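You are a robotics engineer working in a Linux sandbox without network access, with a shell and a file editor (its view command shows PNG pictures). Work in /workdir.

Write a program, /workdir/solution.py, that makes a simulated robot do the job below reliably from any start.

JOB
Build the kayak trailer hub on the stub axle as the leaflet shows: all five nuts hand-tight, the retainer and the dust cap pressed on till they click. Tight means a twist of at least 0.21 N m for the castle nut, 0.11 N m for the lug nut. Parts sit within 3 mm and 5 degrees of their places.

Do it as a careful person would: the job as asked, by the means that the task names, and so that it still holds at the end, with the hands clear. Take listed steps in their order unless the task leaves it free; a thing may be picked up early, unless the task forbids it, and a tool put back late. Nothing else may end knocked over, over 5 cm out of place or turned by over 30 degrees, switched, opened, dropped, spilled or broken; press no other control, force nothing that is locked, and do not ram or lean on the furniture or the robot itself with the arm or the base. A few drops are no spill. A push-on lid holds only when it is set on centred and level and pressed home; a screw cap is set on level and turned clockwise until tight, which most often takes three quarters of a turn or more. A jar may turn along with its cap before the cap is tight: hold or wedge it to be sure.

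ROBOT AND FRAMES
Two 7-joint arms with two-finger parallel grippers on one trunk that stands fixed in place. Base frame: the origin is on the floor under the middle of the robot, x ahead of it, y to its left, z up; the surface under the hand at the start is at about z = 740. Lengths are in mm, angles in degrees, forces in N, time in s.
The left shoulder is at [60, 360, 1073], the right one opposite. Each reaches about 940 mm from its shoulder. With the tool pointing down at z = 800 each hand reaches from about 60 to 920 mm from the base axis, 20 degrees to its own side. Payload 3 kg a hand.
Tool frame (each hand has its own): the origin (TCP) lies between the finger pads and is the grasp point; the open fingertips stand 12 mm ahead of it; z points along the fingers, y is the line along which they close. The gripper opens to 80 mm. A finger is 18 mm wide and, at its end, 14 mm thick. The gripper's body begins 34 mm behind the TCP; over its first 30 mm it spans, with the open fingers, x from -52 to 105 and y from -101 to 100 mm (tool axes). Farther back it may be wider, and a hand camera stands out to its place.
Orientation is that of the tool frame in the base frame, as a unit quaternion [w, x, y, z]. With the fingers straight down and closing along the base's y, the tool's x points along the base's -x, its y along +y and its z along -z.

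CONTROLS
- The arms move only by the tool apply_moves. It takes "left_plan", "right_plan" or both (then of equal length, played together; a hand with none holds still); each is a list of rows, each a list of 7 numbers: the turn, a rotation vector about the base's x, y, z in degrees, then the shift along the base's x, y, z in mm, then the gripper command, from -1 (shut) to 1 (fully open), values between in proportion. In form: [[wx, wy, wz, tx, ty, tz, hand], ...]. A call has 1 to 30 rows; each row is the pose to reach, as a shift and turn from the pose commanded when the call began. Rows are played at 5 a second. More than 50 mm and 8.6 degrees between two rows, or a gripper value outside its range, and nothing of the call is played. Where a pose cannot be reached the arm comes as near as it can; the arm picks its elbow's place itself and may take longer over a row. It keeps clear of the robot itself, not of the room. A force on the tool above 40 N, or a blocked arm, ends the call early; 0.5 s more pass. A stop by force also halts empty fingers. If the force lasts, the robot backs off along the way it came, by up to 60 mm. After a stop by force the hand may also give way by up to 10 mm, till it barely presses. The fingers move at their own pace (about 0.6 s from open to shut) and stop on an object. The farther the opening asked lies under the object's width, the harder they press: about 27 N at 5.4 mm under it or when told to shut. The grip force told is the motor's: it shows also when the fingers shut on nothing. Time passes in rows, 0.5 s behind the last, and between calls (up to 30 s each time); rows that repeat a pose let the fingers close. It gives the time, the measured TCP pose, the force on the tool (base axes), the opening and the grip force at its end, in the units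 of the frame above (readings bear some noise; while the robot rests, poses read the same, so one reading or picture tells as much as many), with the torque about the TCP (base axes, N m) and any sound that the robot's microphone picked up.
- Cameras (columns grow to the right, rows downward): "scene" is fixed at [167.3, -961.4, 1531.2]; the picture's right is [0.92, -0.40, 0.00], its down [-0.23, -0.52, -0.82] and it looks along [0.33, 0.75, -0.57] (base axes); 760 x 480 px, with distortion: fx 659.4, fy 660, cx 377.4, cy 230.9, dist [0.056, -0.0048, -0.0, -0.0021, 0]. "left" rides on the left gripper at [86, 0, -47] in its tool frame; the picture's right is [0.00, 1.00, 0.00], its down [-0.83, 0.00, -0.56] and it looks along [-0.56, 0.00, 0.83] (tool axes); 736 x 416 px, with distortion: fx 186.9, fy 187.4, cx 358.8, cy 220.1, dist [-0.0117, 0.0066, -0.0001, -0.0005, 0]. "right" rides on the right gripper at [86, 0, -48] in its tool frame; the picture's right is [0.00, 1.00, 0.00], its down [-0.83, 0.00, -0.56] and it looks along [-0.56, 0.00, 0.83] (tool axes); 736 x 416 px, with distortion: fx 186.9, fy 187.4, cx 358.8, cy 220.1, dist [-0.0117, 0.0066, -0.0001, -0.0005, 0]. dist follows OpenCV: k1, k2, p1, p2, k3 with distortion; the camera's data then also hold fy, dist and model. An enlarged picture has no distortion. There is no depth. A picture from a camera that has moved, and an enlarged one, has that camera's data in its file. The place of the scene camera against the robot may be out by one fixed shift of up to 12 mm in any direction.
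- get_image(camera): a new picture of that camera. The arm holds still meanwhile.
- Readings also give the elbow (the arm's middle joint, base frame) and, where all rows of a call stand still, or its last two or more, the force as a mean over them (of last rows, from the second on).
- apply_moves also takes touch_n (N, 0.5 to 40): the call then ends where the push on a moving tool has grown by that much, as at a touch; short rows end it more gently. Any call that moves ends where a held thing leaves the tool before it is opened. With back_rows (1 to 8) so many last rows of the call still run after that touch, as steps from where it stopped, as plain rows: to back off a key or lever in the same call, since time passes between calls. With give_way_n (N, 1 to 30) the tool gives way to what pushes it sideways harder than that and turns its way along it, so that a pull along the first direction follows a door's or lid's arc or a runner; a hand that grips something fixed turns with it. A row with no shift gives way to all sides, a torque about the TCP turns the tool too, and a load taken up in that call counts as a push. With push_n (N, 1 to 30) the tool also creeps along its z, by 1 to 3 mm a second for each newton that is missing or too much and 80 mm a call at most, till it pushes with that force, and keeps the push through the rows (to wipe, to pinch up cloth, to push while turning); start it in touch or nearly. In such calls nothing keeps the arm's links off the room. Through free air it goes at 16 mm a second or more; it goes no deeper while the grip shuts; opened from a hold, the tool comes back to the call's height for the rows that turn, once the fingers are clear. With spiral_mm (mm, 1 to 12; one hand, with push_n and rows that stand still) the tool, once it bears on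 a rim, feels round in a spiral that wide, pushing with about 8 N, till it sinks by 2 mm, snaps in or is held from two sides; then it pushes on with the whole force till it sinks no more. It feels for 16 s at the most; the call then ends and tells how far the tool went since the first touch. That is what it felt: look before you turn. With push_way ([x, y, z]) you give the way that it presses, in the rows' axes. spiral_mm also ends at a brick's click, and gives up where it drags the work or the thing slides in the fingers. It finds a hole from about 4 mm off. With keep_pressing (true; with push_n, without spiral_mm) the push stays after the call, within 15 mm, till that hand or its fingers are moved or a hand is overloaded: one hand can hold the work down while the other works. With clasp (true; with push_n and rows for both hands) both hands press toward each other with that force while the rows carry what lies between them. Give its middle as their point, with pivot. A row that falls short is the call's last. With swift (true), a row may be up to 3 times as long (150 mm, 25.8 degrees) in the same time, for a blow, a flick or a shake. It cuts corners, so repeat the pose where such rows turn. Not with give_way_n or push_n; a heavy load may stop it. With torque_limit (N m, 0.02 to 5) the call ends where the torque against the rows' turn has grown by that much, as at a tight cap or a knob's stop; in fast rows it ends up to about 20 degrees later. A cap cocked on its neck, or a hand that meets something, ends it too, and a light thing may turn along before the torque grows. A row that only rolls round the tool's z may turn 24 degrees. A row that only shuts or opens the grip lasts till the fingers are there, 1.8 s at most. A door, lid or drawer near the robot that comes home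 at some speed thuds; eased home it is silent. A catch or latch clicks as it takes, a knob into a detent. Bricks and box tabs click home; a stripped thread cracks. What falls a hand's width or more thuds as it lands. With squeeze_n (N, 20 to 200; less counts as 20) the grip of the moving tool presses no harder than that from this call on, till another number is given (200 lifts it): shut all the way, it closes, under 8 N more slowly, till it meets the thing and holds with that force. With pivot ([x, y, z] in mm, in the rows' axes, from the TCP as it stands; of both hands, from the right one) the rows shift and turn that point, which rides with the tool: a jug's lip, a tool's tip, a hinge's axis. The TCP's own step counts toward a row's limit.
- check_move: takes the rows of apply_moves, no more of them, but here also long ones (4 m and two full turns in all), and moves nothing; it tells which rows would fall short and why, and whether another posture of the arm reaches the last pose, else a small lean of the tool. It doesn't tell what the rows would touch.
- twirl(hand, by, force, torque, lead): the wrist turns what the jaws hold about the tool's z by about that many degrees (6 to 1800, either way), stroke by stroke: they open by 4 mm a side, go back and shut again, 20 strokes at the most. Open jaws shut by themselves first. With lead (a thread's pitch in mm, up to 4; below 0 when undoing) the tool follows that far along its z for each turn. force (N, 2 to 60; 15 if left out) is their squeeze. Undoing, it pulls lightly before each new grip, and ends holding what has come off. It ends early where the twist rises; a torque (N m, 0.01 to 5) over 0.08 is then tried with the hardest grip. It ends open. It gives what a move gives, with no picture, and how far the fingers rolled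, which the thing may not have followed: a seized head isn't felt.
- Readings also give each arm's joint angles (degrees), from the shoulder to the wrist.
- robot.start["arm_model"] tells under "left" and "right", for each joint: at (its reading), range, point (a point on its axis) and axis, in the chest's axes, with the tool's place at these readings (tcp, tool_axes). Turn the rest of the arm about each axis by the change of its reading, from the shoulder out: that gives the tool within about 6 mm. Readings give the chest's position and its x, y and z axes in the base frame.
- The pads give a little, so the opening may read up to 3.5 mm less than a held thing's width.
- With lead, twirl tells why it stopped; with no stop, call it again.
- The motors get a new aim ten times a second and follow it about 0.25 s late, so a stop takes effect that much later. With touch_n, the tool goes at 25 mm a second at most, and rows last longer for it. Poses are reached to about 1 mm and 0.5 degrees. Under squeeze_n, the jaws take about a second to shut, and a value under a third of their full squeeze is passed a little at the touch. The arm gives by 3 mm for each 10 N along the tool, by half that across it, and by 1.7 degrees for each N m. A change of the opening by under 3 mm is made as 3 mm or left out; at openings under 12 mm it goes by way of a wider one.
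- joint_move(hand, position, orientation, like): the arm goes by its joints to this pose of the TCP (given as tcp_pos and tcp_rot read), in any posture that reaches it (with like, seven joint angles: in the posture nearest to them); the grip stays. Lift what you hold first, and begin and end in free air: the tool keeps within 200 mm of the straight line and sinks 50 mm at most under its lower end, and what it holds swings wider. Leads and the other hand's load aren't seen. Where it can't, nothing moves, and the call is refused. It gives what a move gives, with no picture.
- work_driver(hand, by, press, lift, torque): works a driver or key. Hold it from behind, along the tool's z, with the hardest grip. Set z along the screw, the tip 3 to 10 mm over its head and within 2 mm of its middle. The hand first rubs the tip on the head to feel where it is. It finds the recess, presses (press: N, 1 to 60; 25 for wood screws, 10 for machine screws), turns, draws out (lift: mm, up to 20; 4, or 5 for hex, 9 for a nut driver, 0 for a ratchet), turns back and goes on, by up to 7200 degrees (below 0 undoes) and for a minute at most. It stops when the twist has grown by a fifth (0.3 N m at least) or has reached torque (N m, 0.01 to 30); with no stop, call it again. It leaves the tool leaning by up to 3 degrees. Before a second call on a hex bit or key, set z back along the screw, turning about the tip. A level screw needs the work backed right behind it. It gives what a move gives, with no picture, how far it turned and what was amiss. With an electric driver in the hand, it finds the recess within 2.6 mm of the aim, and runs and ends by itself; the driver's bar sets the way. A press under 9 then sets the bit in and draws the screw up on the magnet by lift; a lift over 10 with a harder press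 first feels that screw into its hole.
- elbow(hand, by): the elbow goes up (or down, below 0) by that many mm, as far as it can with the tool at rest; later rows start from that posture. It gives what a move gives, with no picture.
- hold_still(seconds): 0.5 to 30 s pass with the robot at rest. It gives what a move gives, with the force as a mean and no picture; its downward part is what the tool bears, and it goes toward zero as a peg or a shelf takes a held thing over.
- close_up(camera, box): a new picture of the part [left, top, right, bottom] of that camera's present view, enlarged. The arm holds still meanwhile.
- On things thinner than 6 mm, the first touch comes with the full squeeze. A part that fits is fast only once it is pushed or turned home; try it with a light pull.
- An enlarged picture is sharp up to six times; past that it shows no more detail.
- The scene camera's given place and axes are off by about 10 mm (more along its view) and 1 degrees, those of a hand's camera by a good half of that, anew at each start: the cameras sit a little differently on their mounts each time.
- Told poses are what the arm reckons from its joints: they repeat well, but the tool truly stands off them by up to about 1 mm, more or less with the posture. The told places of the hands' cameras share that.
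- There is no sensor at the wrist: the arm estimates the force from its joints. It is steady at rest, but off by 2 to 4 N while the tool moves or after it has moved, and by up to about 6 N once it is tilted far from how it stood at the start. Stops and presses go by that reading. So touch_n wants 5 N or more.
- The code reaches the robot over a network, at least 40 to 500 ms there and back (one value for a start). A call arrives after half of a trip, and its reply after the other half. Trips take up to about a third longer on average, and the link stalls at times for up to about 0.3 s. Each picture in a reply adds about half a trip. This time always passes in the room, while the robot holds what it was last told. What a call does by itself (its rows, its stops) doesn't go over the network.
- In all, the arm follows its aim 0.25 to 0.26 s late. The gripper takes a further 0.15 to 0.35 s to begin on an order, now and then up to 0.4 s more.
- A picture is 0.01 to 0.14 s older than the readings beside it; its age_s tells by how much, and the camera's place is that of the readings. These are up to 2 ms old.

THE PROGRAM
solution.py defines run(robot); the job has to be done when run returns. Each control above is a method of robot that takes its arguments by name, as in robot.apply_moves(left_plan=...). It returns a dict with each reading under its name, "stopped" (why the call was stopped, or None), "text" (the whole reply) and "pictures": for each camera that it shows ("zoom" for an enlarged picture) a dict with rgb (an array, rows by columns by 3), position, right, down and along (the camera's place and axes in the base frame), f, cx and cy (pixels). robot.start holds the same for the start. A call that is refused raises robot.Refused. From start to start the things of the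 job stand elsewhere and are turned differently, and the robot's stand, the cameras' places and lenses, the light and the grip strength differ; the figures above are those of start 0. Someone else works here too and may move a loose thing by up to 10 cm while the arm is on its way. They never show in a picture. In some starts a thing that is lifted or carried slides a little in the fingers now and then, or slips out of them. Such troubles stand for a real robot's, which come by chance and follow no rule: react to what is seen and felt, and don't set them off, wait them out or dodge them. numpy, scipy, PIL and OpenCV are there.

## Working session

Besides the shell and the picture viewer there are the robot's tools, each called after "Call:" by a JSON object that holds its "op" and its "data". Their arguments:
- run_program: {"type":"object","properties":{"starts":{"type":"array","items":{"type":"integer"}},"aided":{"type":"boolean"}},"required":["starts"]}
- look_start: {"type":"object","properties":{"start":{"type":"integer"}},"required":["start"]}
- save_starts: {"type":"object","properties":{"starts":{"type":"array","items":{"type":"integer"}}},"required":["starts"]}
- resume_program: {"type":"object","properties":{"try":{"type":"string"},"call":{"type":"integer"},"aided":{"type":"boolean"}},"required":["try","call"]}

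Start 0 reads:
time_s: 0.0
left_tcp_pos: [657.6, 153.5, 1160.2]
left_tcp_rot: [0.0, 0.0, 1.0, 0.0]
left_wrist_force: [0.0, 0.0, 0.0]
left_wrist_torque: [0.0, 0.0, 0.0]
left_finger_gap: 80.2
left_grip_force: 0.0
left_joint angles: [14.6, 13.0, 5.1, 88.5, -1.2, 78.6, 19.8]
left_elbow: [205.0, 315.1, 1362.1]
right_tcp_pos: [534.1, -253.5, 1135.5]
right_tcp_rot: [0.0, 0.0, 1.0, 0.0]
right_wrist_force: [0.0, 0.0, 0.0]
right_wrist_torque: [0.0, 0.0, 0.0]
right_finger_gap: 80.2
right_grip_force: 0.1
right_joint angles: [6.1, -13.0, 6.0, 123.4, 1.4, 69.6, 11.5]
right_elbow: [68.1, -349.9, 1399.0]
chest position: [-0.1, -0.1, 1073.1]
chest axes: [[1.0, -0.0002, 0.0], [0.0002, 1.0, 0.0], [0.0, 0.0, 1.0]]
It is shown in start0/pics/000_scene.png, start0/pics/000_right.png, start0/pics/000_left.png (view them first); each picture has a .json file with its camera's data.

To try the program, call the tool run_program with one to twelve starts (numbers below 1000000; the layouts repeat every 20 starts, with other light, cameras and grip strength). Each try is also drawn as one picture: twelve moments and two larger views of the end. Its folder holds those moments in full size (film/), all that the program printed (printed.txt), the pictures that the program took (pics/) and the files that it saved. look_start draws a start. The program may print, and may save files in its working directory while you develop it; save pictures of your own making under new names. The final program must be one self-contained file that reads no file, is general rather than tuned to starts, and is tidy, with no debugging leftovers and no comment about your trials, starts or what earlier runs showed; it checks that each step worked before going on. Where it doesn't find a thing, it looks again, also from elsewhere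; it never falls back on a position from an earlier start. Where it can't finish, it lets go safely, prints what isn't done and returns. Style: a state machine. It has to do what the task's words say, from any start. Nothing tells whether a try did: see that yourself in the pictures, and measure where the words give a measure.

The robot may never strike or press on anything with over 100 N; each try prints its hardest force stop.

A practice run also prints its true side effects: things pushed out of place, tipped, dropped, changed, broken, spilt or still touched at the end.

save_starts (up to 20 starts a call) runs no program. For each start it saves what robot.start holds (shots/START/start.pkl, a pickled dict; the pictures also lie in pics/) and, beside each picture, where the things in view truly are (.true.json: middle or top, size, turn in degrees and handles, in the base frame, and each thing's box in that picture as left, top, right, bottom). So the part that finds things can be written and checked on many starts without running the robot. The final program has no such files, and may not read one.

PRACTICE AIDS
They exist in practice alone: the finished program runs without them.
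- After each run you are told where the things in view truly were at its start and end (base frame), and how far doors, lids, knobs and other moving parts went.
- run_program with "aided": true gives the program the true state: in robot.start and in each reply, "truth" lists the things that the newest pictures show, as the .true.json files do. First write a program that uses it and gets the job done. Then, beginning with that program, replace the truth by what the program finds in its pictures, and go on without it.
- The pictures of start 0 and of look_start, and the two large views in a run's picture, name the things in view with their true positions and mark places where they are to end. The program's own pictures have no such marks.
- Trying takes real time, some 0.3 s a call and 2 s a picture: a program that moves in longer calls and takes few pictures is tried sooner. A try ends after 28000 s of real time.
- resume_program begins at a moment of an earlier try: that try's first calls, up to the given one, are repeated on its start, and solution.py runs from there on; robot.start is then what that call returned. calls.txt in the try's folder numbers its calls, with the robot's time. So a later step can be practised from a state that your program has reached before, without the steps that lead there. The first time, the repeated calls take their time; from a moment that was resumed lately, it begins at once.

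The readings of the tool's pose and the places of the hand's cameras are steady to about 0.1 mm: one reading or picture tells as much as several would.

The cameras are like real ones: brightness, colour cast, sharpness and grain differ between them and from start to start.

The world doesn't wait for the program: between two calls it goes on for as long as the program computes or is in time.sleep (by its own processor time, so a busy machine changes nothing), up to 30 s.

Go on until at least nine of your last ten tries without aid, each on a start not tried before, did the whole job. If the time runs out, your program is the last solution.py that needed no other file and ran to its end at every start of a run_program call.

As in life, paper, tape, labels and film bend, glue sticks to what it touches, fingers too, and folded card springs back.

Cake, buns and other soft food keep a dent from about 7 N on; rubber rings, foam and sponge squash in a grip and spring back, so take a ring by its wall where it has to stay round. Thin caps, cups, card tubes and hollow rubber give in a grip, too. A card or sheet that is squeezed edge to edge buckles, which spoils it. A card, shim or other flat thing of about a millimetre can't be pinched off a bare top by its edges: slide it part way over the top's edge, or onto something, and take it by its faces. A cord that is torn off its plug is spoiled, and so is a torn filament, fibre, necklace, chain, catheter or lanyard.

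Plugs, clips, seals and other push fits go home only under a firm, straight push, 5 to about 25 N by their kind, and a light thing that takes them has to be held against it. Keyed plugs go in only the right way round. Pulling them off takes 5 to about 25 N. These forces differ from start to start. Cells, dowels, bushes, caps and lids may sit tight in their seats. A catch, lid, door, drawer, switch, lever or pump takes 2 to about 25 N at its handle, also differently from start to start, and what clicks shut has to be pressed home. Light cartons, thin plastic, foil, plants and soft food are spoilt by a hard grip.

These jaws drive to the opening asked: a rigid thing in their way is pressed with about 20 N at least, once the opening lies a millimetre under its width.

```bash
cd /workdir; ls -laR . | head -50; cat start0/pics/*.json; python3 -c "import sys; print(sys.version)"; nproc; free -g
```

```text
.:
total 16
drwxr-xr-x  4 agent agent 4096 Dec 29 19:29 .
drwxr-xr-x 22 root  root  4096 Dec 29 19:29 ..
drwxr-xr-x  2 agent agent 4096 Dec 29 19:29 pics
drwxr-xr-x  3 agent agent 4096 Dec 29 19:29 start0

./pics:
total 8
drwxr-xr-x 2 agent agent 4096 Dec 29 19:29 .
drwxr-xr-x 4 agent agent 4096 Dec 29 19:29 ..

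./start0:
total 12
drwxr-xr-x 3 agent agent 4096 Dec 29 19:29 .
drwxr-xr-x 4 agent agent 4096 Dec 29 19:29 ..
drwxr-xr-x 2 agent agent 4096 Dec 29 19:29 pics

./start0/pics:
total 1404
drwxr-xr-x 2 agent agent   4096 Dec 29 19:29 .
drwxr-xr-x 3 agent agent   4096 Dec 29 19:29 ..
-rw-r--r-- 1 agent agent    273 Jan  1  1970 000_left.json
-rw-r--r-- 1 agent agent 448590 Jan  1  1970 000_left.png
-rw-r--r-- 1 agent agent    274 Jan  1  1970 000_right.json
-rw-r--r-- 1 agent agent 380633 Jan  1  1970 000_right.png
-rw-r--r-- 1 agent agent    273 Jan  1  1970 000_scene.json
-rw-r--r-- 1 agent agent 584731 Jan  1  1970 000_scene.png
{"position": [572.6, 154.0, 1208.3], "right": [0.0001, 1.0, -0.0011], "down": [0.8277, 0.0006, 0.5612], "along": [0.5612, -0.001, -0.8277], "f": 186.9, "cx": 358.8, "cy": 220.1, "fy": 187.4, "dist": [-0.0117, 0.0066, -0.0001, -0.0005, 0], "model": "radial", "age_s": 0.022}{"position": [448.1, -252.9, 1182.2], "right": [0.0004, 1.0, -0.0014], "down": [0.8282, 0.0005, 0.5606], "along": [0.5606, -0.0013, -0.8281], "f": 186.9, "cx": 358.8, "cy": 220.1, "fy": 187.4, "dist": [-0.0117, 0.0066, -0.0001, -0.0005, 0], "model": "radial", "age_s": 0.03}{"position": [167.3, -961.4, 1531.2], "right": [0.9179, -0.3969, 0.0], "down": [-0.2267, -0.5242, -0.8209], "along": [0.3258, 0.7535, -0.5711], "f": 659.4, "cx": 377.4, "cy": 230.9, "fy": 660.0, "dist": [0.056, -0.0048, -0.0, -0.0021, 0], "model": "radial", "age_s": 0.023}3.13.15 (main, Aug  5 2026, 12:25:43) [GCC 15.3.0]
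2
               total        used        free      shared  buff/cache   available
Mem:               3           0           3           0           0           3
Swap:              0           0           0
```

View /workdir/start0/pics/000_scene.png

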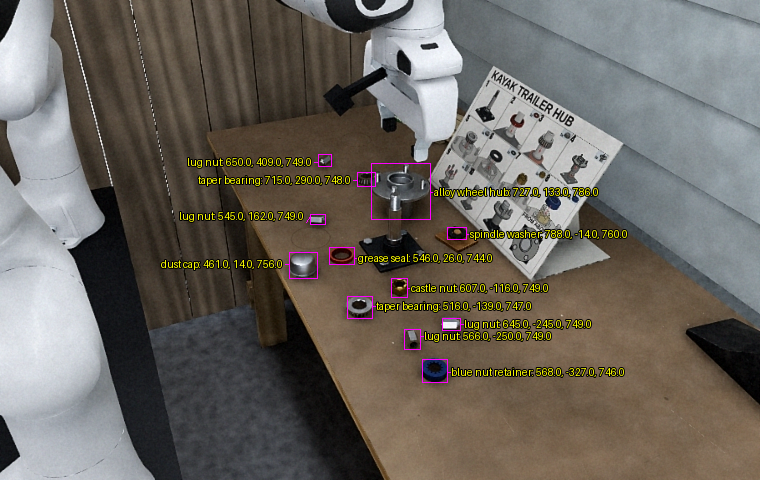

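View /workdir/start0/pics/000_right.png

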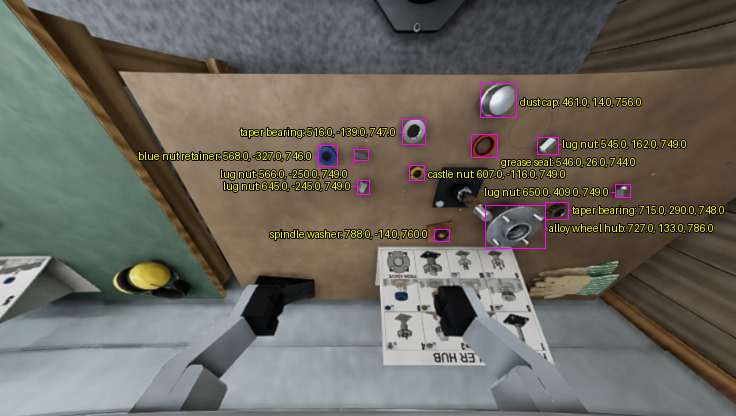

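View /workdir/start0/pics/000_left.png

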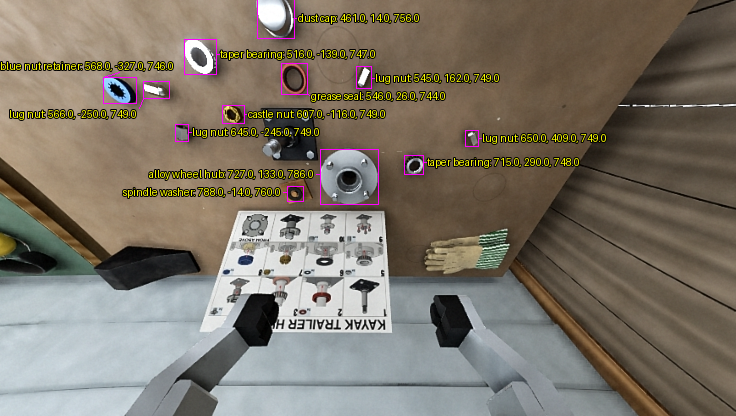

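Call:
{"op": "save_starts", "data": {"starts": [0,1,2,3,4,5,6,7,8,9,10,11,12,13,14,15,16,17,18,19]}}

```text
shots/0: start.pkl, pics/000_scene.true.json, pics/000_right.true.json, pics/000_left.true.json
shots/1: start.pkl, pics/000_scene.true.json, pics/000_right.true.json, pics/000_left.true.json
shots/2: start.pkl, pics/000_scene.true.json, pics/000_right.true.json, pics/000_left.true.json
shots/3: start.pkl, pics/000_scene.true.json, pics/000_right.true.json, pics/000_left.true.json
shots/4: start.pkl, pics/000_scene.true.json, pics/000_right.true.json, pics/000_left.true.json
shots/5: start.pkl, pics/000_scene.true.json, pics/000_right.true.json, pics/000_left.true.json
shots/6: start.pkl, pics/000_scene.true.json, pics/000_right.true.json, pics/000_left.true.json
shots/7: start.pkl, pics/000_scene.true.json, pics/000_right.true.json, pics/000_left.true.json
shots/8: start.pkl, pics/000_scene.true.json, pics/000_right.true.json, pics/000_left.true.json
shots/9: start.pkl, pics/000_scene.true.json, pics/000_right.true.json, pics/000_left.true.json
shots/10: start.pkl, pics/000_scene.true.json, pics/000_right.true.json, pics/000_left.true.json
shots/11: start.pkl, pics/000_scene.true.json, pics/000_right.true.json, pics/000_left.true.json
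shots/12: start.pkl, pics/000_scene.true.json, pics/000_right.true.json, pics/000_left.true.json
shots/13: start.pkl, pics/000_scene.true.json, pics/000_right.true.json, pics/000_left.true.json
shots/14: start.pkl, pics/000_scene.true.json, pics/000_right.true.json, pics/000_left.true.json
shots/15: start.pkl, pics/000_scene.true.json, pics/000_right.true.json, pics/000_left.true.json
shots/16: start.pkl, pics/000_scene.true.json, pics/000_right.true.json, pics/000_left.true.json
shots/17: start.pkl, pics/000_scene.true.json, pics/000_right.true.json, pics/000_left.true.json
shots/18: start.pkl, pics/000_scene.true.json, pics/000_right.true.json, pics/000_left.true.json
shots/19: start.pkl, pics/000_scene.true.json, pics/000_right.true.json, pics/000_left.true.json
```

```bash
cd /workdir; cat > solution.py <<'EOF'
import numpy as np, pickle
from PIL import Image
def run(robot):
    s = robot.start
    print(s.keys())
    print(s['text'])
    print(s.get('truth'))
    print(s['arm_model'])
    for box in ([420,60,640,290],[470,70,580,170],[530,110,640,210],[430,130,540,230],[490,180,600,280],[340,150,460,290],[280,230,400,330],[380,300,480,390]):
        r = robot.close_up(camera='scene', box=box)
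        print(r['text'])
        print({k:(v.shape if k=='rgb' else v) for k,v in r['pictures']['zoom'].items()})
    r = robot.close_up(camera='left', box=[190,200,400,340])
    r = robot.close_up(camera='left', box=[250,100,400,220])
EOF
```

```text
(no output)
```

Call:
{"op": "run_program", "data": {"starts": [0], "aided": true}}

```text
start 0: the program ran to its end; ended at 1 s after 10 calls; force stops 0; side effects: none; picture: runs/002_start0/film.png
truly, at the start (base frame, mm): grease seal middle [546.0, 26.0, 744.0], turned 7.0 degrees; taper bearing middle [715.0, 290.0, 748.0], turned 172.0 degrees; taper bearing middle [516.0, -139.0, 747.0], turned -81.0 degrees; alloy wheel hub middle [727.0, 133.0, 786.0], turned -176.0 degrees; spindle washer middle [788.0, -14.0, 760.0], turned -75.0 degrees; castle nut middle [607.0, -116.0, 749.0], turned 156.0 degrees; blue nut retainer middle [568.0, -327.0, 746.0], turned -53.0 degrees; lug nut middle [545.0, 162.0, 749.0], turned -27.0 degrees; lug nut middle [650.0, 409.0, 749.0], turned -144.0 degrees; lug nut middle [566.0, -250.0, 749.0], turned 76.0 degrees; lug nut middle [645.0, -245.0, 749.0], turned -25.0 degrees; dust cap middle [461.0, 14.0, 756.0], turned 127.0 degrees
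truly, at the end (base frame, mm): grease seal middle [546.0, 26.0, 744.0], turned 7.0 degrees; taper bearing middle [715.0, 290.0, 748.0], turned 172.0 degrees; taper bearing middle [516.0, -139.0, 747.0], turned -81.0 degrees; alloy wheel hub middle [727.0, 133.0, 786.0], turned -176.0 degrees; spindle washer middle [788.0, -14.0, 760.0], turned -75.0 degrees; castle nut middle [607.0, -116.0, 749.0], turned 156.0 degrees; blue nut retainer middle [568.0, -327.0, 746.0], turned -53.0 degrees; lug nut middle [545.0, 162.0, 749.0], turned -27.0 degrees; lug nut middle [650.0, 409.0, 749.0], turned -144.0 degrees; lug nut middle [566.0, -250.0, 749.0], turned 76.0 degrees; lug nut middle [645.0, -245.0, 749.0], turned -25.0 degrees; dust cap middle [461.0, 14.0, 756.0], turned 127.0 degrees
xes': [[-1.0, 0.0005, 0.0003], [0.0005, 1.0, 0.0], [-0.0002, 0.0, -1.0]]}}
2.09 times; it has an f, cx and cy of its own
{'position': array([ 167.3, -961.4, 1531.2]), 'right': array([ 0.9179, -0.3969,  0.    ]), 'down': array([-0.2267, -0.5242, -0.8209]), 'along': array([ 0.3258,  0.7535, -0.5711]), 'f': 1378.5, 'cx': 62.7, 'cy': 355.6, 'age_s': 0.033, 'rgb': (479, 760, 3)}
4.81 times; it has an f, cx and cy of its own
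{'position': array([ 167.3, -961.4, 1531.2]), 'right': array([ 0.9179, -0.3969,  0.    ]), 'down': array([-0.2267, -0.5242, -0.8209]), 'along': array([ 0.3258,  0.7535, -0.5711]), 'f': 3171.4, 'cx': -327.6, 'cy': 770.2, 'age_s': 0.023, 'rgb': (479, 760, 3)}
4.81 times; it has an f, cx and cy of its own
{'position': array([ 167.3, -961.4, 1531.2]), 'right': array([ 0.9179, -0.3969,  0.    ]), 'down': array([-0.2267, -0.5242, -0.8209]), 'along': array([ 0.3258,  0.7535, -0.5711]), 'f': 3171.4, 'cx': -613.5, 'cy': 578.5, 'age_s': 0.047, 'rgb': (479, 760, 3)}
4.80 times; it has an f, cx and cy of its own
{'position': array([ 167.3, -961.4, 1531.2]), 'right': array([ 0.9179, -0.3969,  0.    ]), 'down': array([-0.2267, -0.5242, -0.8209]), 'along': array([ 0.3258,  0.7535, -0.5711]), 'f': 3166.1, 'cx': -136.1, 'cy': 483.3, 'age_s': 0.027, 'rgb': (479, 760, 3)}
4.80 times; it has an f, cx and cy of its own
{'position': array([ 167.3, -961.4, 1531.2]), 'right': array([ 0.9179, -0.3969,  0.    ]), 'down': array([-0.2267, -0.5242, -0.8209]), 'along': array([ 0.3258,  0.7535, -0.5711]), 'f': 3166.1, 'cx': -422.3, 'cy': 243.6, 'age_s': 0.028, 'rgb': (479, 760, 3)}
3.43 times; it has an f, cx and cy of its own
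{'position': array([ 167.3, -961.4, 1531.2]), 'right': array([ 0.9179, -0.3969,  0.    ]), 'down': array([-0.2267, -0.5242, -0.8209]), 'along': array([ 0.3258,  0.7535, -0.5711]), 'f': 2259.6, 'cx': 302.4, 'cy': 276.8, 'age_s': 0.041, 'rgb': (479, 760, 3)}
4.80 times; it has an f, cx and cy of its own
{'position': array([ 167.3, -961.4, 1531.2]), 'right': array([ 0.9179, -0.3969,  0.    ]), 'down': array([-0.2267, -0.5242, -0.8209]), 'along': array([ 0.3258,  0.7535, -0.5711]), 'f': 3163.5, 'cx': 558.7, 'cy': 4.3, 'age_s': 0.032, 'rgb': (479, 760, 3)}
5.36 times; it has an f, cx and cy of its own
{'position': array([ 167.3, -961.4, 1531.2]), 'right': array([ 0.9179, -0.3969,  0.    ]), 'down': array([-0.2267, -0.5242, -0.8209]), 'along': array([ 0.3258,  0.7535, -0.5711]), 'f': 3531.4, 'cx': 98.5, 'cy': -369.5, 'age_s': 0.045, 'rgb': (479, 760, 3)}
```

```bash
cd /workdir; ls -R runs | head -60; cat runs/002_start0/printed.txt | head -30; cat runs/002_start0/calls.txt; python3 -c "
import json
for t in json.load(open('shots/0/pics/000_scene.true.json')): print(t)
"; cat shots/0/pics/000_scene.true.json | head -c 600
```

```text
runs:
002_start0

runs/002_start0:
calls.txt
film
film.png
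pics
printed.txt
solution.py

runs/002_start0/film:
00_0s.png
01_0s.png
02_0s.png
03_0s.png
04_0s.png
05_0s.png
06_1s.png
07_1s.png
08_1s.png
09_1s.png
10_1s.png
11_1s.png

runs/002_start0/pics:
000_left.json
000_left.png
000_right.json
000_right.png
000_scene.json
000_scene.png
001_zoom.json
001_zoom.png
002_zoom.json
002_zoom.png
003_zoom.json
003_zoom.png
004_zoom.json
004_zoom.png
005_zoom.json
005_zoom.png
006_zoom.json
006_zoom.png
007_zoom.json
007_zoom.png
008_zoom.json
008_zoom.png
009_zoom.json
009_zoom.png
010_zoom.json
010_zoom.png
dict_keys(['stopped', 'text', 'time_s', 'left_tcp_pos', 'left_tcp_rot', 'left_wrist_force', 'left_wrist_torque', 'left_finger_gap', 'left_grip_force', 'left_joint angles', 'left_elbow', 'right_tcp_pos', 'right_tcp_rot', 'right_wrist_force', 'right_wrist_torque', 'right_finger_gap', 'right_grip_force', 'right_joint angles', 'right_elbow', 'chest position', 'chest axes', 'truth', 'pictures', 'arm_model'])
time_s: 0.0
left_tcp_pos: [657.6, 153.5, 1160.2]
left_tcp_rot: [0.0, 0.0, 1.0, 0.0]
left_wrist_force: [0.0, 0.0, 0.0]
left_wrist_torque: [0.0, 0.0, 0.0]
left_finger_gap: 80.2
left_grip_force: 0.0
left_joint angles: [14.6, 13.0, 5.1, 88.5, -1.2, 78.6, 19.8]
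left_elbow: [205.0, 315.1, 1362.1]
right_tcp_pos: [534.1, -253.5, 1135.5]
right_tcp_rot: [0.0, 0.0, 1.0, 0.0]
right_wrist_force: [0.0, 0.0, 0.0]
right_wrist_torque: [0.0, 0.0, 0.0]
right_finger_gap: 80.2
right_grip_force: 0.1
right_joint angles: [6.1, -13.0, 6.0, 123.4, 1.4, 69.6, 11.5]
right_elbow: [68.1, -349.9, 1399.0]
chest position: [-0.1, -0.1, 1073.1]
chest axes: [[1.0, -0.0002, 0.0], [0.0002, 1.0, 0.0], [0.0, 0.0, 1.0]]
[{'name': 'grease seal', 'centre': [546.0, 26.0, 744.0], 'size': [49.0, 49.0, 8.0], 'yaw': 7.0, 'tilt': 0, 'foot_top_z': [740.0, 748.0]}, {'name': 'taper bearing', 'centre': [715.0, 290.0, 748.0], 'size': [46.0, 46.0, 15.0], 'yaw': 172.0, 'tilt': 0, 'foot_top_z': [740.0, 755.0]}, {'name': 'taper bearing', 'centre': [516.0, -139.0, 747.0], 'size': [46.0, 46.0, 15.0], 'yaw': -81.0, 'tilt': 180, 'foot_top_z': [740.0, 755.0]}, {'name': 'alloy wheel hub', 'centre': [727.0, 133.0, 786.0], 'size': [129.0, 129.0, 93.0], 'yaw': -176.0, 'tilt': 0, 'foot_top_z': [740.0, 833.0]}, {'name': 'spindle washer', 'centre': [788.0, -14.0, 760.0], 'size': [40.0, 40.0, 4.0], 'yaw': -75.0, 'tilt': 0, 'foot_top_z': [758.0, 762.0]}, {'name': 'castle nut', 'centre': [607.0, -116.0, 749.0], 'size': [30.0, 35.0, 18.0], 'yaw': 156.0, 'tilt': 0, 'foot_top_z': [740.0, 758.0]}, {'name': 'blue nut retainer', 'centre': [568.0, -327.0, 746.0], 'size': [41.0, 41.0, 12.0], 'yaw': -53.0, 'tilt': 0, 'foot_top_z': [740.0, 752.0]}, {'name': 'lug nut', 'centre': [545.0, 162.0, 749.0], 'size': [19.0, 22.0, 30.0], 'yaw': -27.0, 'tilt': 90, 'foot_top_z': [740.0, 759.0]}, {'name': 'lug nut', 'centre': [650.0, 409.0, 749.0], 'size': [19.0, 22.0, 30.0], 'yaw': -144.0, 'tilt': 90, 'foot_top_z': [740.0, 759.0]}, {'name': 'lug nut', 'centre': [566.0, -250.0, 749.0], 'size': [19.0, 22.0, 30.0], 'yaw':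 76.0, 'tilt': 90, 'foot_top_z': [740.0, 759.0]}, {'name': 'lug nut', 'centre': [645.0, -245.0, 749.0], 'size': [19.0, 22.0, 30.0], 'yaw': -25.0, 'tilt': 90, 'foot_top_z': [740.0, 759.0]}, {'name': 'dust cap', 'centre': [461.0, 14.0, 756.0], 'size': [54.0, 54.0, 33.0], 'yaw': 127.0, 'tilt': 0, 'foot_top_z': [740.0, 773.0]}]
{'left': {'at': [14.57, 13.01, 5.14, 88.47, -1.19, 78.56, 19.8], 'range': [[-164.0, 164.0], [-99.0, 99.0], [-164.0, 164.0], [6.0, 174.0], [-164.0, 164.0], [-33.0, 179.0], [-209.0, 119.0]], 'point': [[60.0, 360.0, 0.0], [60.0, 360.0, 0.0], [128.9, 342.1, 307.9], [204.5, 314.8, 289.4], [574.6, 183.4, 294.2], [574.6, 183.4, 294.2], [657.4, 153.6, 187.2]], 'axis': [[0.0, 0.0, -1.0], [0.2515, 0.9679, 0.0], [-0.2179, 0.0566, -0.9743], [0.3349, 0.942, -0.0202], [-0.9222, 0.3321, 0.1981], [0.3389, 0.9408, 0.0003], [-0.0003, -0.0002, 1.0]], 'slides': [False, False, False, False, False, False, False], 'tcp': [657.4, 153.6, 87.2], 'tool_axes': [[-1.0, 0.0001, -0.0003], [0.0001, 1.0, 0.0002], [0.0003, 0.0002, -1.0]]}, 'right': {'at': [6.15, -13.03, 6.01, 123.42, 1.44, 69.56, 11.53], 'range': [[-164.0, 164.0], [-99.0, 99.0], [-164.0, 164.0], [6.0, 174.0], [-164.0, 164.0], [-33.0, 179.0], [-209.0, 119.0]], 'point': [[60.0, -360.0, 0.0], [60.0, -360.0, 0.0], [-10.8, -367.6, 307.9], [67.7, -350.5, 326.4], [448.1, -271.0, 269.5], [448.1, -271.0, 269.5], [534.3, -253.4, 162.4]], 'axis': [[0.0, 0.0, 1.0], [-0.1071, 0.9943, 0.0], [-0.2242, -0.0241, 0.9743], [-0.2079, 0.9779, -0.0236], [0.9182, 0.1868, -0.3494], [-0.1993, 0.9799, 0.0], [-0.0002, 0.0, -1.0]], 'slides': [False, False, False, False, False, False, False], 'tcp': [534.3, -253.4, 62.4], 'tool_axes': [[-1.0, 0.0005, 0.0003], [0.0005, 1.0, 0.0], [-0.0002, 0.0, -1.0]]}}
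2.09 times; it has an f, cx and cy of its own
{'position': array([ 167.3, -961.4, 1531.2]), 'right': array([ 0.9179, -0.3969,  0.    ]), 'down': array([-0.2267, -0.5242, -0.8209]), 'along': array([ 0.3258,  0.7535, -0.5711]), 'f': 1378.5, 'cx': 62.7, 'cy': 355.6, 'age_s': 0.033, 'rgb': (479, 760, 3)}
4.81 times; it has an f, cx and cy of its own
{'position': array([ 167.3, -961.4, 1531.2]), 'right': array([ 0.9179, -0.3969,  0.    ]), 'down': array([-0.2267, -0.5242, -0.8209]), 'along': array([ 0.3258,  0.7535, -0.5711]), 'f': 3171.4, 'cx': -327.6, 'cy': 770.2, 'age_s': 0.023, 'rgb': (479, 760, 3)}
4.81 times; it has an f, cx and cy of its own
{'position': array([ 167.3, -961.4, 1531.2]), 'right': array([ 0.9179, -0.3969,  0.    ]), 'down': array([-0.2267, -0.5242, -0.8209]), 'along': array([ 0.3258,  0.7535, -0.5711]), 'f': 3171.4, 'cx': -613.5, 'cy': 578.5, 'age_s': 0.047, 'rgb': (479, 760, 3)}
4.80 times; it has an f, cx and cy of its own
{'position': array([ 167.3, -961.4, 1531.2]), 'right': array([ 0.9179, -0.3969,  0.    ]), 'down': array([-0.2267, -0.5242, -0.8209]), 'along': array([ 0.3258,  0.7535, -0.5711]), 'f': 3166.1, 'cx': -136.1, 'cy': 483.3, 'age_s': 0.027, 'rgb': (479, 760, 3)}
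1 0.1 s close_up
2 0.2 s close_up
3 0.3 s close_up
4 0.4 s close_up
5 0.5 s close_up
6 0.6 s close_up
7 0.6 s close_up
8 0.7 s close_up
9 0.8 s close_up
10 0.9 s close_up
time_s
things
{"time_s": 0.0, "things": [{"name": "grease seal", "centre": [546.0, 26.0, 744.0], "size": [49.0, 49.0, 8.0], "yaw": 7.0, "tilt": 0, "foot_top_z": [740.0, 748.0], "box": [329, 247, 354, 264]}, {"name": "taper bearing", "centre": [715.0, 290.0, 748.0], "size": [46.0, 46.0, 15.0], "yaw": 172.0, "tilt": 0, "foot_top_z": [740.0, 755.0], "box": [357, 172, 375, 186]}, {"name": "taper bearing", "centre": [516.0, -139.0, 747.0], "size": [46.0, 46.0, 15.0], "yaw": -81.0, "tilt": 180, "foot_top_z": [740.0, 755.0], "box": [347, 296, 372, 318]}, {"name": "alloy wheel hub", "centre": [727.0, 133.0, 786.0],
```

View /workdir/runs/002_start0/pics/001_zoom.png

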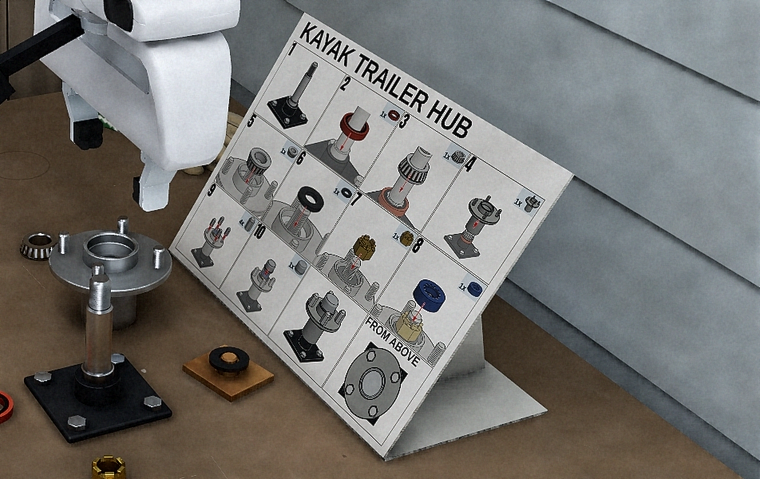

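View /workdir/runs/002_start0/pics/009_zoom.png

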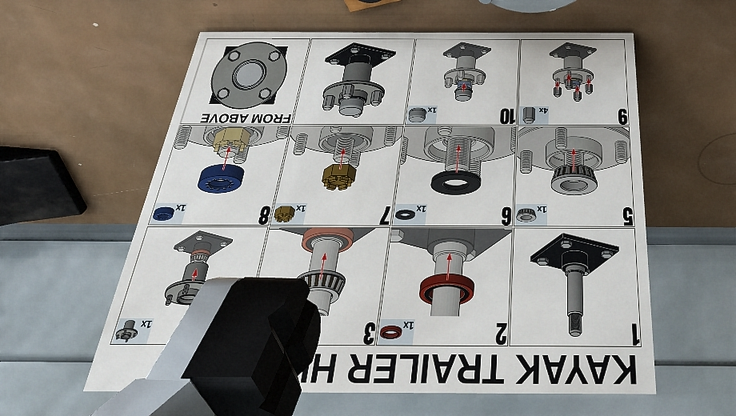

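View /workdir/runs/002_start0/pics/006_zoom.png

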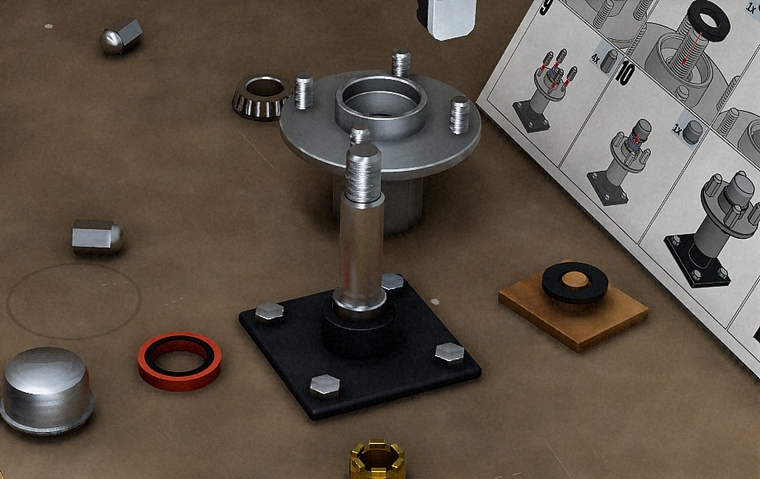

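View /workdir/runs/002_start0/film.png

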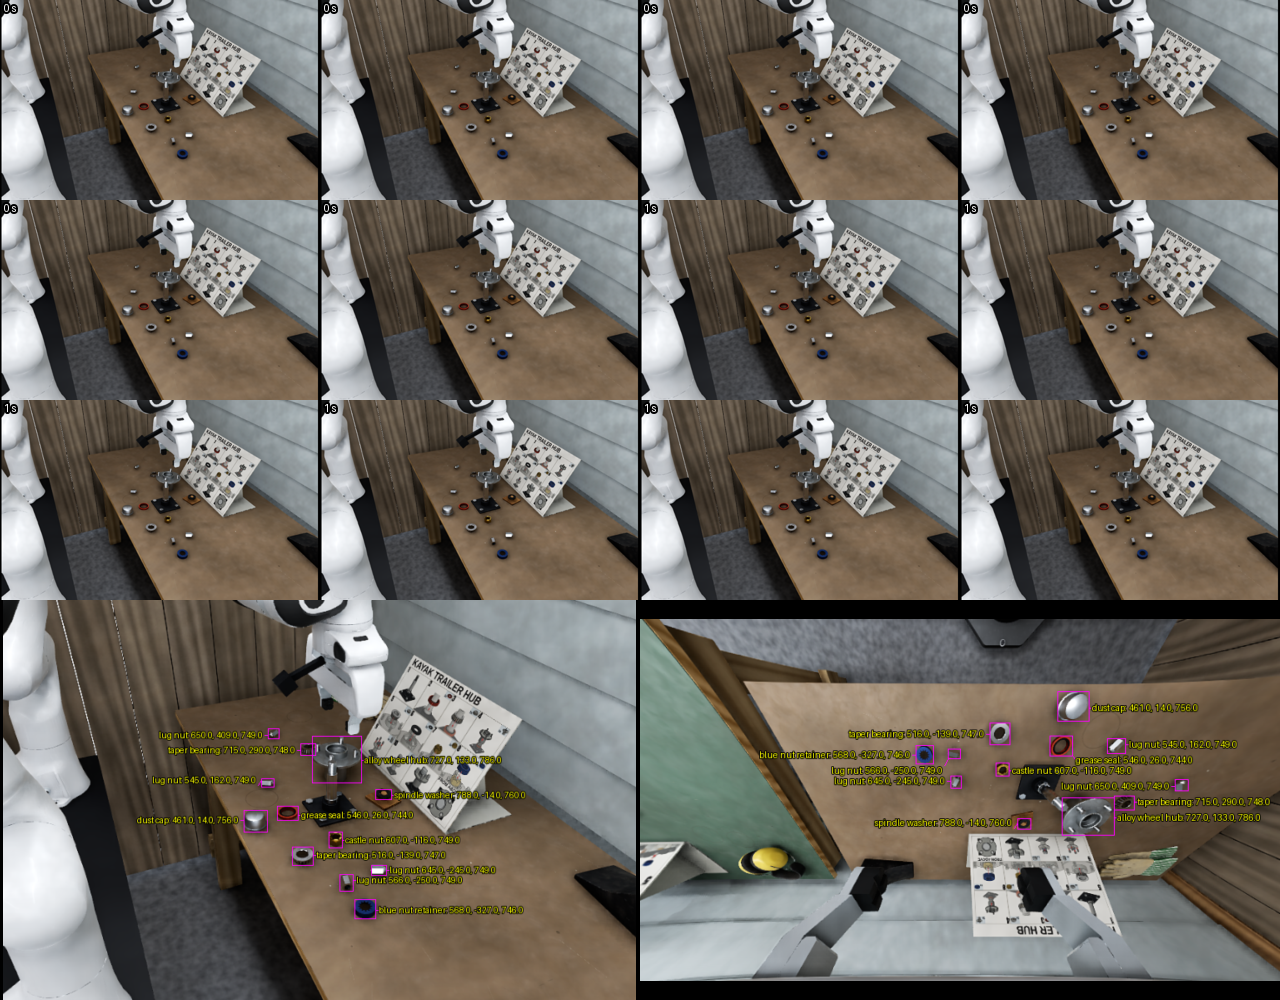

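```bash
cd /workdir; cat > /tmp/a.py <<'EOF'
import json, pickle, numpy as np
from PIL import Image
for s in range(20):
    st=pickle.load(open(f'shots/{s}/start.pkl','rb'))
    th={}
    for c in ('scene','left','right'):
        for t in json.load(open(f'shots/{s}/pics/000_{c}.true.json'))['things']:
            th[(t['name'],tuple(t['centre']))]=t
    print('--',s, st['left_tcp_pos'], st['right_tcp_pos'], st['chest position'], st['pictures']['scene']['position'], len(th))
    print('   ', '; '.join(f"{t['name'].split()[-2][:4] if 'nut' in t['name'] else t['name'].split()[-1][:4]} {[int(x) for x in t['centre']]} y{int(t['yaw'])} t{t['tilt']}" for k,t in sorted(th.items())))
    if s<4: print('   ', {t['name']:t['size'] for t in th.values()})
ims=[Image.open(f'shots/{s}/pics/000_scene.png') for s in range(20)]
for k in range(0,20,6):
    M=Image.new('RGB',(760*2,480*3))
    for i,im in enumerate(ims[k:k+6]): M.paste(im,((i%2)*760,(i//2)*480))
    M.save(f'/tmp/m{k}.png')
EOF
python3 /tmp/a.py
```

```text
-- 0 [657.6, 153.5, 1160.2] [534.1, -253.5, 1135.5] [-0.1, -0.1, 1073.1] [ 167.3 -961.4 1531.2] 12
    hub [727, 133, 786] y-176 t0; nut [568, -327, 746] y-53 t0; cast [607, -116, 749] y156 t0; cap [461, 14, 756] y127 t0; seal [546, 26, 744] y7 t0; lug [545, 162, 749] y-27 t90; lug [566, -250, 749] y76 t90; lug [645, -245, 749] y-25 t90; lug [650, 409, 749] y-144 t90; wash [788, -14, 760] y-75 t0; bear [516, -139, 747] y-81 t180; bear [715, 290, 748] y172 t0
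    {'grease seal': [49.0, 49.0, 8.0], 'taper bearing': [46.0, 46.0, 15.0], 'alloy wheel hub': [129.0, 129.0, 93.0], 'spindle washer': [40.0, 40.0, 4.0], 'castle nut': [30.0, 35.0, 18.0], 'blue nut retainer': [41.0, 41.0, 12.0], 'lug nut': [19.0, 22.0, 30.0], 'dust cap': [54.0, 54.0, 33.0]}
-- 1 [618.6, 285.4, 1159.5] [492.0, -285.2, 1098.0] [0.1, -0.2, 1073.0] [ 265.6  -23.  1804.1] 12
    hub [655, 140, 786] y77 t0; nut [630, -360, 746] y-144 t0; cast [546, -261, 749] y75 t0; cap [732, -247, 756] y42 t0; seal [517, 176, 744] y32 t0; lug [455, -191, 749] y62 t90; lug [474, 341, 749] y123 t90; lug [513, -162, 749] y24 t90; lug [704, 263, 749] y-83 t90; wash [709, -76, 760] y-104 t0; bear [430, 101, 748] y-106 t0; bear [469, -12, 747] y-93 t180
    {'grease seal': [49.0, 49.0, 8.0], 'taper bearing': [46.0, 46.0, 15.0], 'alloy wheel hub': [129.0, 129.0, 93.0], 'spindle washer': [40.0, 40.0, 4.0], 'castle nut': [30.0, 35.0, 18.0], 'blue nut retainer': [41.0, 41.0, 12.0], 'lug nut': [19.0, 22.0, 30.0], 'dust cap': [54.0, 54.0, 33.0]}
-- 2 [519.0, 284.0, 1157.3] [587.1, -130.7, 1167.0] [-0.2, 0.0, 1073.0] [  83.1   57.8 2147.6] 12
    hub [602, 434, 786] y-31 t0; nut [537, 143, 746] y85 t0; cast [586, -86, 749] y-102 t0; cap [602, -222, 756] y76 t0; seal [781, 153, 744] y-68 t0; lug [488, -237, 749] y-2 t90; lug [502, 195, 749] y164 t90; lug [709, 221, 749] y-152 t90; lug [729, -109, 749] y-167 t90; wash [783, 53, 760] y-108 t0; bear [458, 339, 748] y160 t0; bear [479, 2, 747] y-56 t180
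    {'grease seal': [49.0, 49.0, 8.0], 'taper bearing': [46.0, 46.0, 15.0], 'alloy wheel hub': [129.0, 129.0, 93.0], 'spindle washer': [40.0, 40.0, 4.0], 'castle nut': [30.0, 35.0, 18.0], 'blue nut retainer': [41.0, 41.0, 12.0], 'lug nut': [19.0, 22.0, 30.0], 'dust cap': [54.0, 54.0, 33.0]}
-- 3 [516.8, 217.8, 1072.5] [460.5, -298.1, 1141.5] [0.0, -0.2, 1072.8] [ 123.8 -671.7 1409.1] 14
    hub [495, 137, 786] y92 t0; nut [421, -369, 746] y72 t0; cast [393, 3, 749] y45 t0; cap [370, -119, 756] y2 t0; seal [400, 268, 744] y-98 t0; leaf [825, 51, 873] y-97 t0; lug [337, 76, 749] y-157 t90; lug [461, 369, 749] y99 t90; lug [534, -276, 749] y57 t90; lug [540, -172, 749] y172 t90; wash [643, -210, 760] y-94 t0; bear [458, -236, 747] y-75 t180; bear [620, 51, 748] y-179 t0; stan [643, -210, 752] y-94 t0
    {'grease seal': [49.0, 49.0, 8.0], 'taper bearing': [46.0, 46.0, 15.0], 'alloy wheel hub': [129.0, 129.0, 93.0], 'spindle washer': [40.0, 40.0, 4.0], 'castle nut': [30.0, 35.0, 18.0], 'blue nut retainer': [41.0, 41.0, 12.0], 'lug nut': [19.0, 22.0, 30.0], 'dust cap': [54.0, 54.0, 33.0], 'leaflet': [420.0, 193.0, 265.0], 'washer stand': [70.0, 60.0, 24.0]}
-- 4 [552.4, 339.3, 1121.7] [489.3, -191.7, 1085.8] [0.2, 0.1, 1072.9] [ 141.   119.2 1735.1] 13
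    hub [493, 259, 786] y-93 t0; nut [385, 52, 746] y7 t0; cast [348, 152, 749] y94 t0; cap [661, 171, 756] y17 t0; seal [492, -15, 744] y-160 t0; lug [329, 226, 749] y23 t90; lug [354, -174, 749] y159 t90; lug [514, -161, 749] y150 t90; lug [563, 402, 749] y-109 t90; wash [642, -62, 760] y-101 t0; bear [360, 328, 748] y41 t0; bear [385, -40, 747] y-65 t180; stan [642, -62, 752] y-101 t0
-- 5 [643.3, 159.7, 1136.0] [485.4, -329.1, 1143.7] [-0.1, -0.0, 1072.8] [  54.6  -32.4 2136.8] 12
    hub [650, 172, 786] y-135 t0; nut [504, -272, 746] y-34 t0; cast [744, -10, 749] y-161 t0; cap [501, -153, 756] y56 t0; seal [448, 0, 744] y110 t0; lug [429, -66, 749] y-158 t90; lug [515, 99, 749] y-53 t90; lug [579, -336, 749] y-166 t90; lug [783, 357, 749] y-141 t90; wash [715, -156, 760] y-95 t0; bear [573, 313, 748] y-142 t0; bear [601, -142, 747] y-114 t180
-- 6 [500.3, 170.0, 1158.6] [525.3, -295.9, 1149.3] [0.2, -0.1, 1072.9] [ 188.6   40.6 1838.5] 12
    hub [592, 363, 786] y-11 t0; nut [682, -55, 746] y-118 t0; cast [502, -133, 749] y-100 t0; cap [702, -400, 756] y145 t0; seal [470, -5, 744] y46 t0; lug [497, 94, 749] y111 t90; lug [500, -204, 749] y-64 t90; lug [526, -326, 749] y121 t90; lug [760, -24, 749] y-169 t90; wash [702, -181, 760] y-65 t0; bear [564, -235, 747] y-63 t180; bear [627, 169, 748] y-109 t0
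-- 7 [539.6, 103.5, 1146.5] [438.8, -324.2, 1118.9] [-0.0, -0.0, 1072.9] [ 142.4  -94.5 2108.4] 13
    hub [695, 168, 786] y-70 t0; nut [782, -232, 746] y172 t0; cast [754, 36, 749] y-17 t0; cap [461, -46, 756] y44 t0; seal [715, -79, 744] y-150 t0; lug [420, 60, 749] y-175 t90; lug [431, -200, 749] y32 t90; lug [542, -365, 749] y-14 t90; lug [544, 295, 749] y70 t90; wash [578, -211, 760] y-103 t0; bear [535, 407, 748] y-180 t0; bear [551, -99, 747] y-101 t180; stan [578, -211, 752] y-103 t0
-- 8 [598.1, 227.1, 1105.4] [532.2, -333.8, 1128.9] [-0.0, 0.0, 1073.2] [ 216.5   38.8 1759. ] 14
    hub [587, -4, 786] y108 t0; nut [607, -153, 746] y165 t0; cast [600, -259, 749] y-166 t0; cap [345, -116, 756] y-129 t0; seal [602, 144, 744] y-166 t0; leaf [833, -285, 873] y-95 t0; lug [392, -368, 749] y-135 t90; lug [393, -224, 749] y-79 t90; lug [418, 205, 749] y-68 t90; lug [515, -118, 749] y156 t90; wash [601, -376, 760] y-128 t0; bear [379, 58, 748] y-69 t0; bear [473, -345, 747] y-73 t180; stan [601, -376, 752] y-128 t0
-- 9 [536.5, 118.6, 1079.4] [474.4, -220.8, 1058.4] [0.2, 0.0, 1073.2] [ 178.4  702.4 1433.2] 13
    hub [722, 248, 786] y-66 t0; nut [672, -264, 746] y11 t0; cast [796, -125, 749] y103 t0; cap [546, -154, 756] y103 t0; seal [696, -72, 744] y23 t0; lug [511, 152, 749] y-11 t90; lug [555, -259, 749] y-70 t90; lug [602, 423, 749] y128 t90; lug [627, -170, 749] y-59 t90; wash [779, -9, 760] y-78 t0; bear [510, 429, 748] y28 t0; bear [536, -65, 747] y-90 t180; stan [779, -9, 752] y-78 t0
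-- 10 [495.9, 392.3, 1124.7] [608.7, -90.8, 1167.3] [0.0, -0.1, 1073.0] [ 196.2   -7.6 1805.9] 13
    hub [693, 312, 786] y169 t0; nut [454, -232, 746] y142 t0; cast [478, -21, 749] y42 t0; cap [735, 181, 756] y50 t0; seal [551, 459, 744] y84 t0; lug [485, 155, 749] y123 t90; lug [553, 382, 749] y175 t90; lug [654, -155, 749] y161 t90; lug [746, 492, 749] y-9 t90; wash [587, -45, 760] y-118 t0; bear [428, 50, 747] y-70 t180; bear [577, 230, 748] y-95 t0; stan [587, -45, 752] y-118 t0
-- 11 [634.9, 251.8, 1115.7] [570.0, -245.7, 1128.3] [0.0, 0.0, 1073.0] [  39.8  -43.5 2100.3] 14
    hub [577, 262, 786] y78 t0; nut [736, -89, 746] y84 t0; cast [562, -114, 749] y-124 t0; cap [457, -213, 756] y71 t0; seal [481, 32, 744] y-149 t0; leaf [919, 52, 873] y-89 t0; lug [436, -324, 749] y168 t90; lug [445, -118, 749] y-173 t90; lug [498, -47, 749] y-160 t90; lug [705, 17, 749] y-23 t90; wash [662, -203, 760] y-108 t0; bear [446, 120, 748] y-96 t0; bear [531, -190, 747] y-89 t180; stan [662, -203, 752] y-108 t0
-- 12 [538.5, 227.4, 1148.0] [489.5, -249.4, 1144.7] [-0.0, -0.1, 1073.0] [ 274.7   59.3 1762.8] 13
    hub [687, -5, 786] y-100 t0; nut [764, -205, 746] y-19 t0; cast [476, -5, 749] y175 t0; cap [413, -186, 756] y-90 t0; seal [477, 234, 744] y-69 t0; lug [515, -251, 749] y-81 t90; lug [521, -390, 749] y-150 t90; lug [542, 151, 749] y11 t90; lug [729, 157, 749] y-162 t90; wash [642, -186, 760] y-63 t0; bear [453, 140, 748] y164 t0; bear [504, -186, 747] y-71 t180; stan [642, -186, 752] y-63 t0
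-- 13 [482.3, 238.7, 1147.3] [602.1, -104.9, 1133.7] [0.1, -0.2, 1073.1] [ 240.7  177.3 1773.3] 13
    hub [649, 258, 786] y-26 t0; nut [705, 106, 746] y-168 t0; cast [464, -5, 749] y-109 t0; cap [643, -201, 756] y-10 t0; seal [462, 166, 744] y149 t0; lug [494, 455, 749] y-101 t90; lug [498, 404, 749] y-175 t90; lug [554, -207, 749] y-101 t90; lug [709, -158, 749] y-150 t90; wash [717, -48, 760] y-65 t0; bear [451, 308, 748] y-3 t0; bear [503, -77, 747] y-119 t180; stan [717, -48, 752] y-65 t0
-- 14 [574.4, 352.6, 1139.3] [596.3, -161.4, 1133.7] [-0.1, 0.2, 1073.1] [ 326.8   89.  1792. ] 13
    hub [702, 201, 786] y-3 t0; nut [655, -214, 746] y-66 t0; cast [531, 94, 749] y-94 t0; cap [444, -92, 756] y131 t0; seal [454, 334, 744] y-127 t0; lug [573, -172, 749] y41 t90; lug [709, -159, 749] y-3 t90; lug [735, 93, 749] y7 t90; lug [788, 310, 749] y21 t90; wash [723, -83, 760] y-93 t0; bear [485, -182, 747] y-74 t180; bear [512, 190, 748] y-125 t0; stan [723, -83, 752] y-93 t0
-- 15 [522.5, 132.0, 1133.9] [452.0, -272.4, 1127.4] [0.0, -0.1, 1073.2] [ 175.3 -107.4 2175.6] 13
    hub [655, 60, 786] y-107 t0; nut [390, -397, 746] y-102 t0; cast [471, -318, 749] y168 t0; cap [714, -242, 756] y9 t0; seal [458, 172, 744] y-85 t0; lug [373, -216, 749] y169 t90; lug [490, 376, 749] y-160 t90; lug [619, 332, 749] y-94 t90; lug [664, -147, 749] y-136 t90; wash [537, -123, 760] y-77 t0; bear [386, -29, 747] y-101 t180; bear [441, 90, 748] y57 t0; stan [537, -123, 752] y-77 t0
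-- 16 [531.4, 266.2, 1156.5] [583.5, -214.2, 1146.3] [-0.0, 0.0, 1073.1] [ 265.8   39.9 1853.9] 13
    hub [692, 302, 786] y-26 t0; nut [438, -367, 746] y-97 t0; cast [714, 71, 749] y82 t0; cap [484, -261, 756] y9 t0; seal [604, 104, 744] y111 t0; lug [420, 242, 749] y-125 t90; lug [556, -203, 749] y-3 t90; lug [678, -86, 749] y100 t90; lug [722, 143, 749] y-149 t90; wash [678, -160, 760] y-100 t0; bear [490, -69, 747] y-92 t180; bear [524, 225, 748] y-96 t0; stan [678, -160, 752] y-100 t0
-- 17 [493.1, 268.0, 1098.7] [512.9, -266.1, 1121.5] [-0.0, 0.0, 1072.9] [ 342.7   83.7 1790.1] 13
    hub [639, 142, 786] y59 t0; nut [800, 25, 746] y84 t0; cast [529, -232, 749] y-74 t0; cap [573, -317, 756] y142 t0; seal [628, -147, 744] y34 t0; lug [423, -262, 749] y155 t90; lug [433, 8, 749] y159 t90; lug [560, 341, 749] y-40 t90; lug [613, 367, 749] y74 t90; wash [719, -145, 760] y-74 t0; bear [480, 196, 748] y-85 t0; bear [522, -111, 747] y-83 t180; stan [719, -145, 752] y-74 t0
-- 18 [408.1, 42.6, 1065.4] [437.7, -420.3, 1136.7] [0.0, 0.1, 1073.0] [ 168.4   75.4 2151.7] 12
    hub [657, -85, 786] y76 t0; nut [524, -465, 746] y102 t0; cast [740, -353, 749] y29 t0; cap [436, -325, 756] y-98 t0; seal [409, -67, 744] y-1 t0; lug [430, 227, 749] y-58 t90; lug [447, 14, 749] y-141 t90; lug [514, -334, 749] y-137 t90; lug [587, 122, 749] y-79 t90; wash [678, -241, 760] y-95 t0; bear [443, -190, 747] y-115 t180; bear [530, 297, 748] y-49 t0
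-- 19 [532.6, 307.6, 1073.0] [532.6, -195.1, 1107.7] [-0.1, 0.0, 1073.0] [ 230.6  398.4 2106.2] 12
    hub [766, 466, 786] y-81 t0; nut [625, -207, 746] y17 t0; cast [776, 128, 749] y-132 t0; cap [713, -140, 756] y-150 t0; seal [512, -20, 744] y131 t0; lug [520, 461, 749] y-63 t90; lug [554, 302, 749] y118 t90; lug [587, -53, 749] y75 t90; lug [609, 29, 749] y147 t90; wash [764, -39, 760] y-72 t0; bear [591, -116, 747] y-100 t180; bear [628, 400, 748] y-78 t0
```

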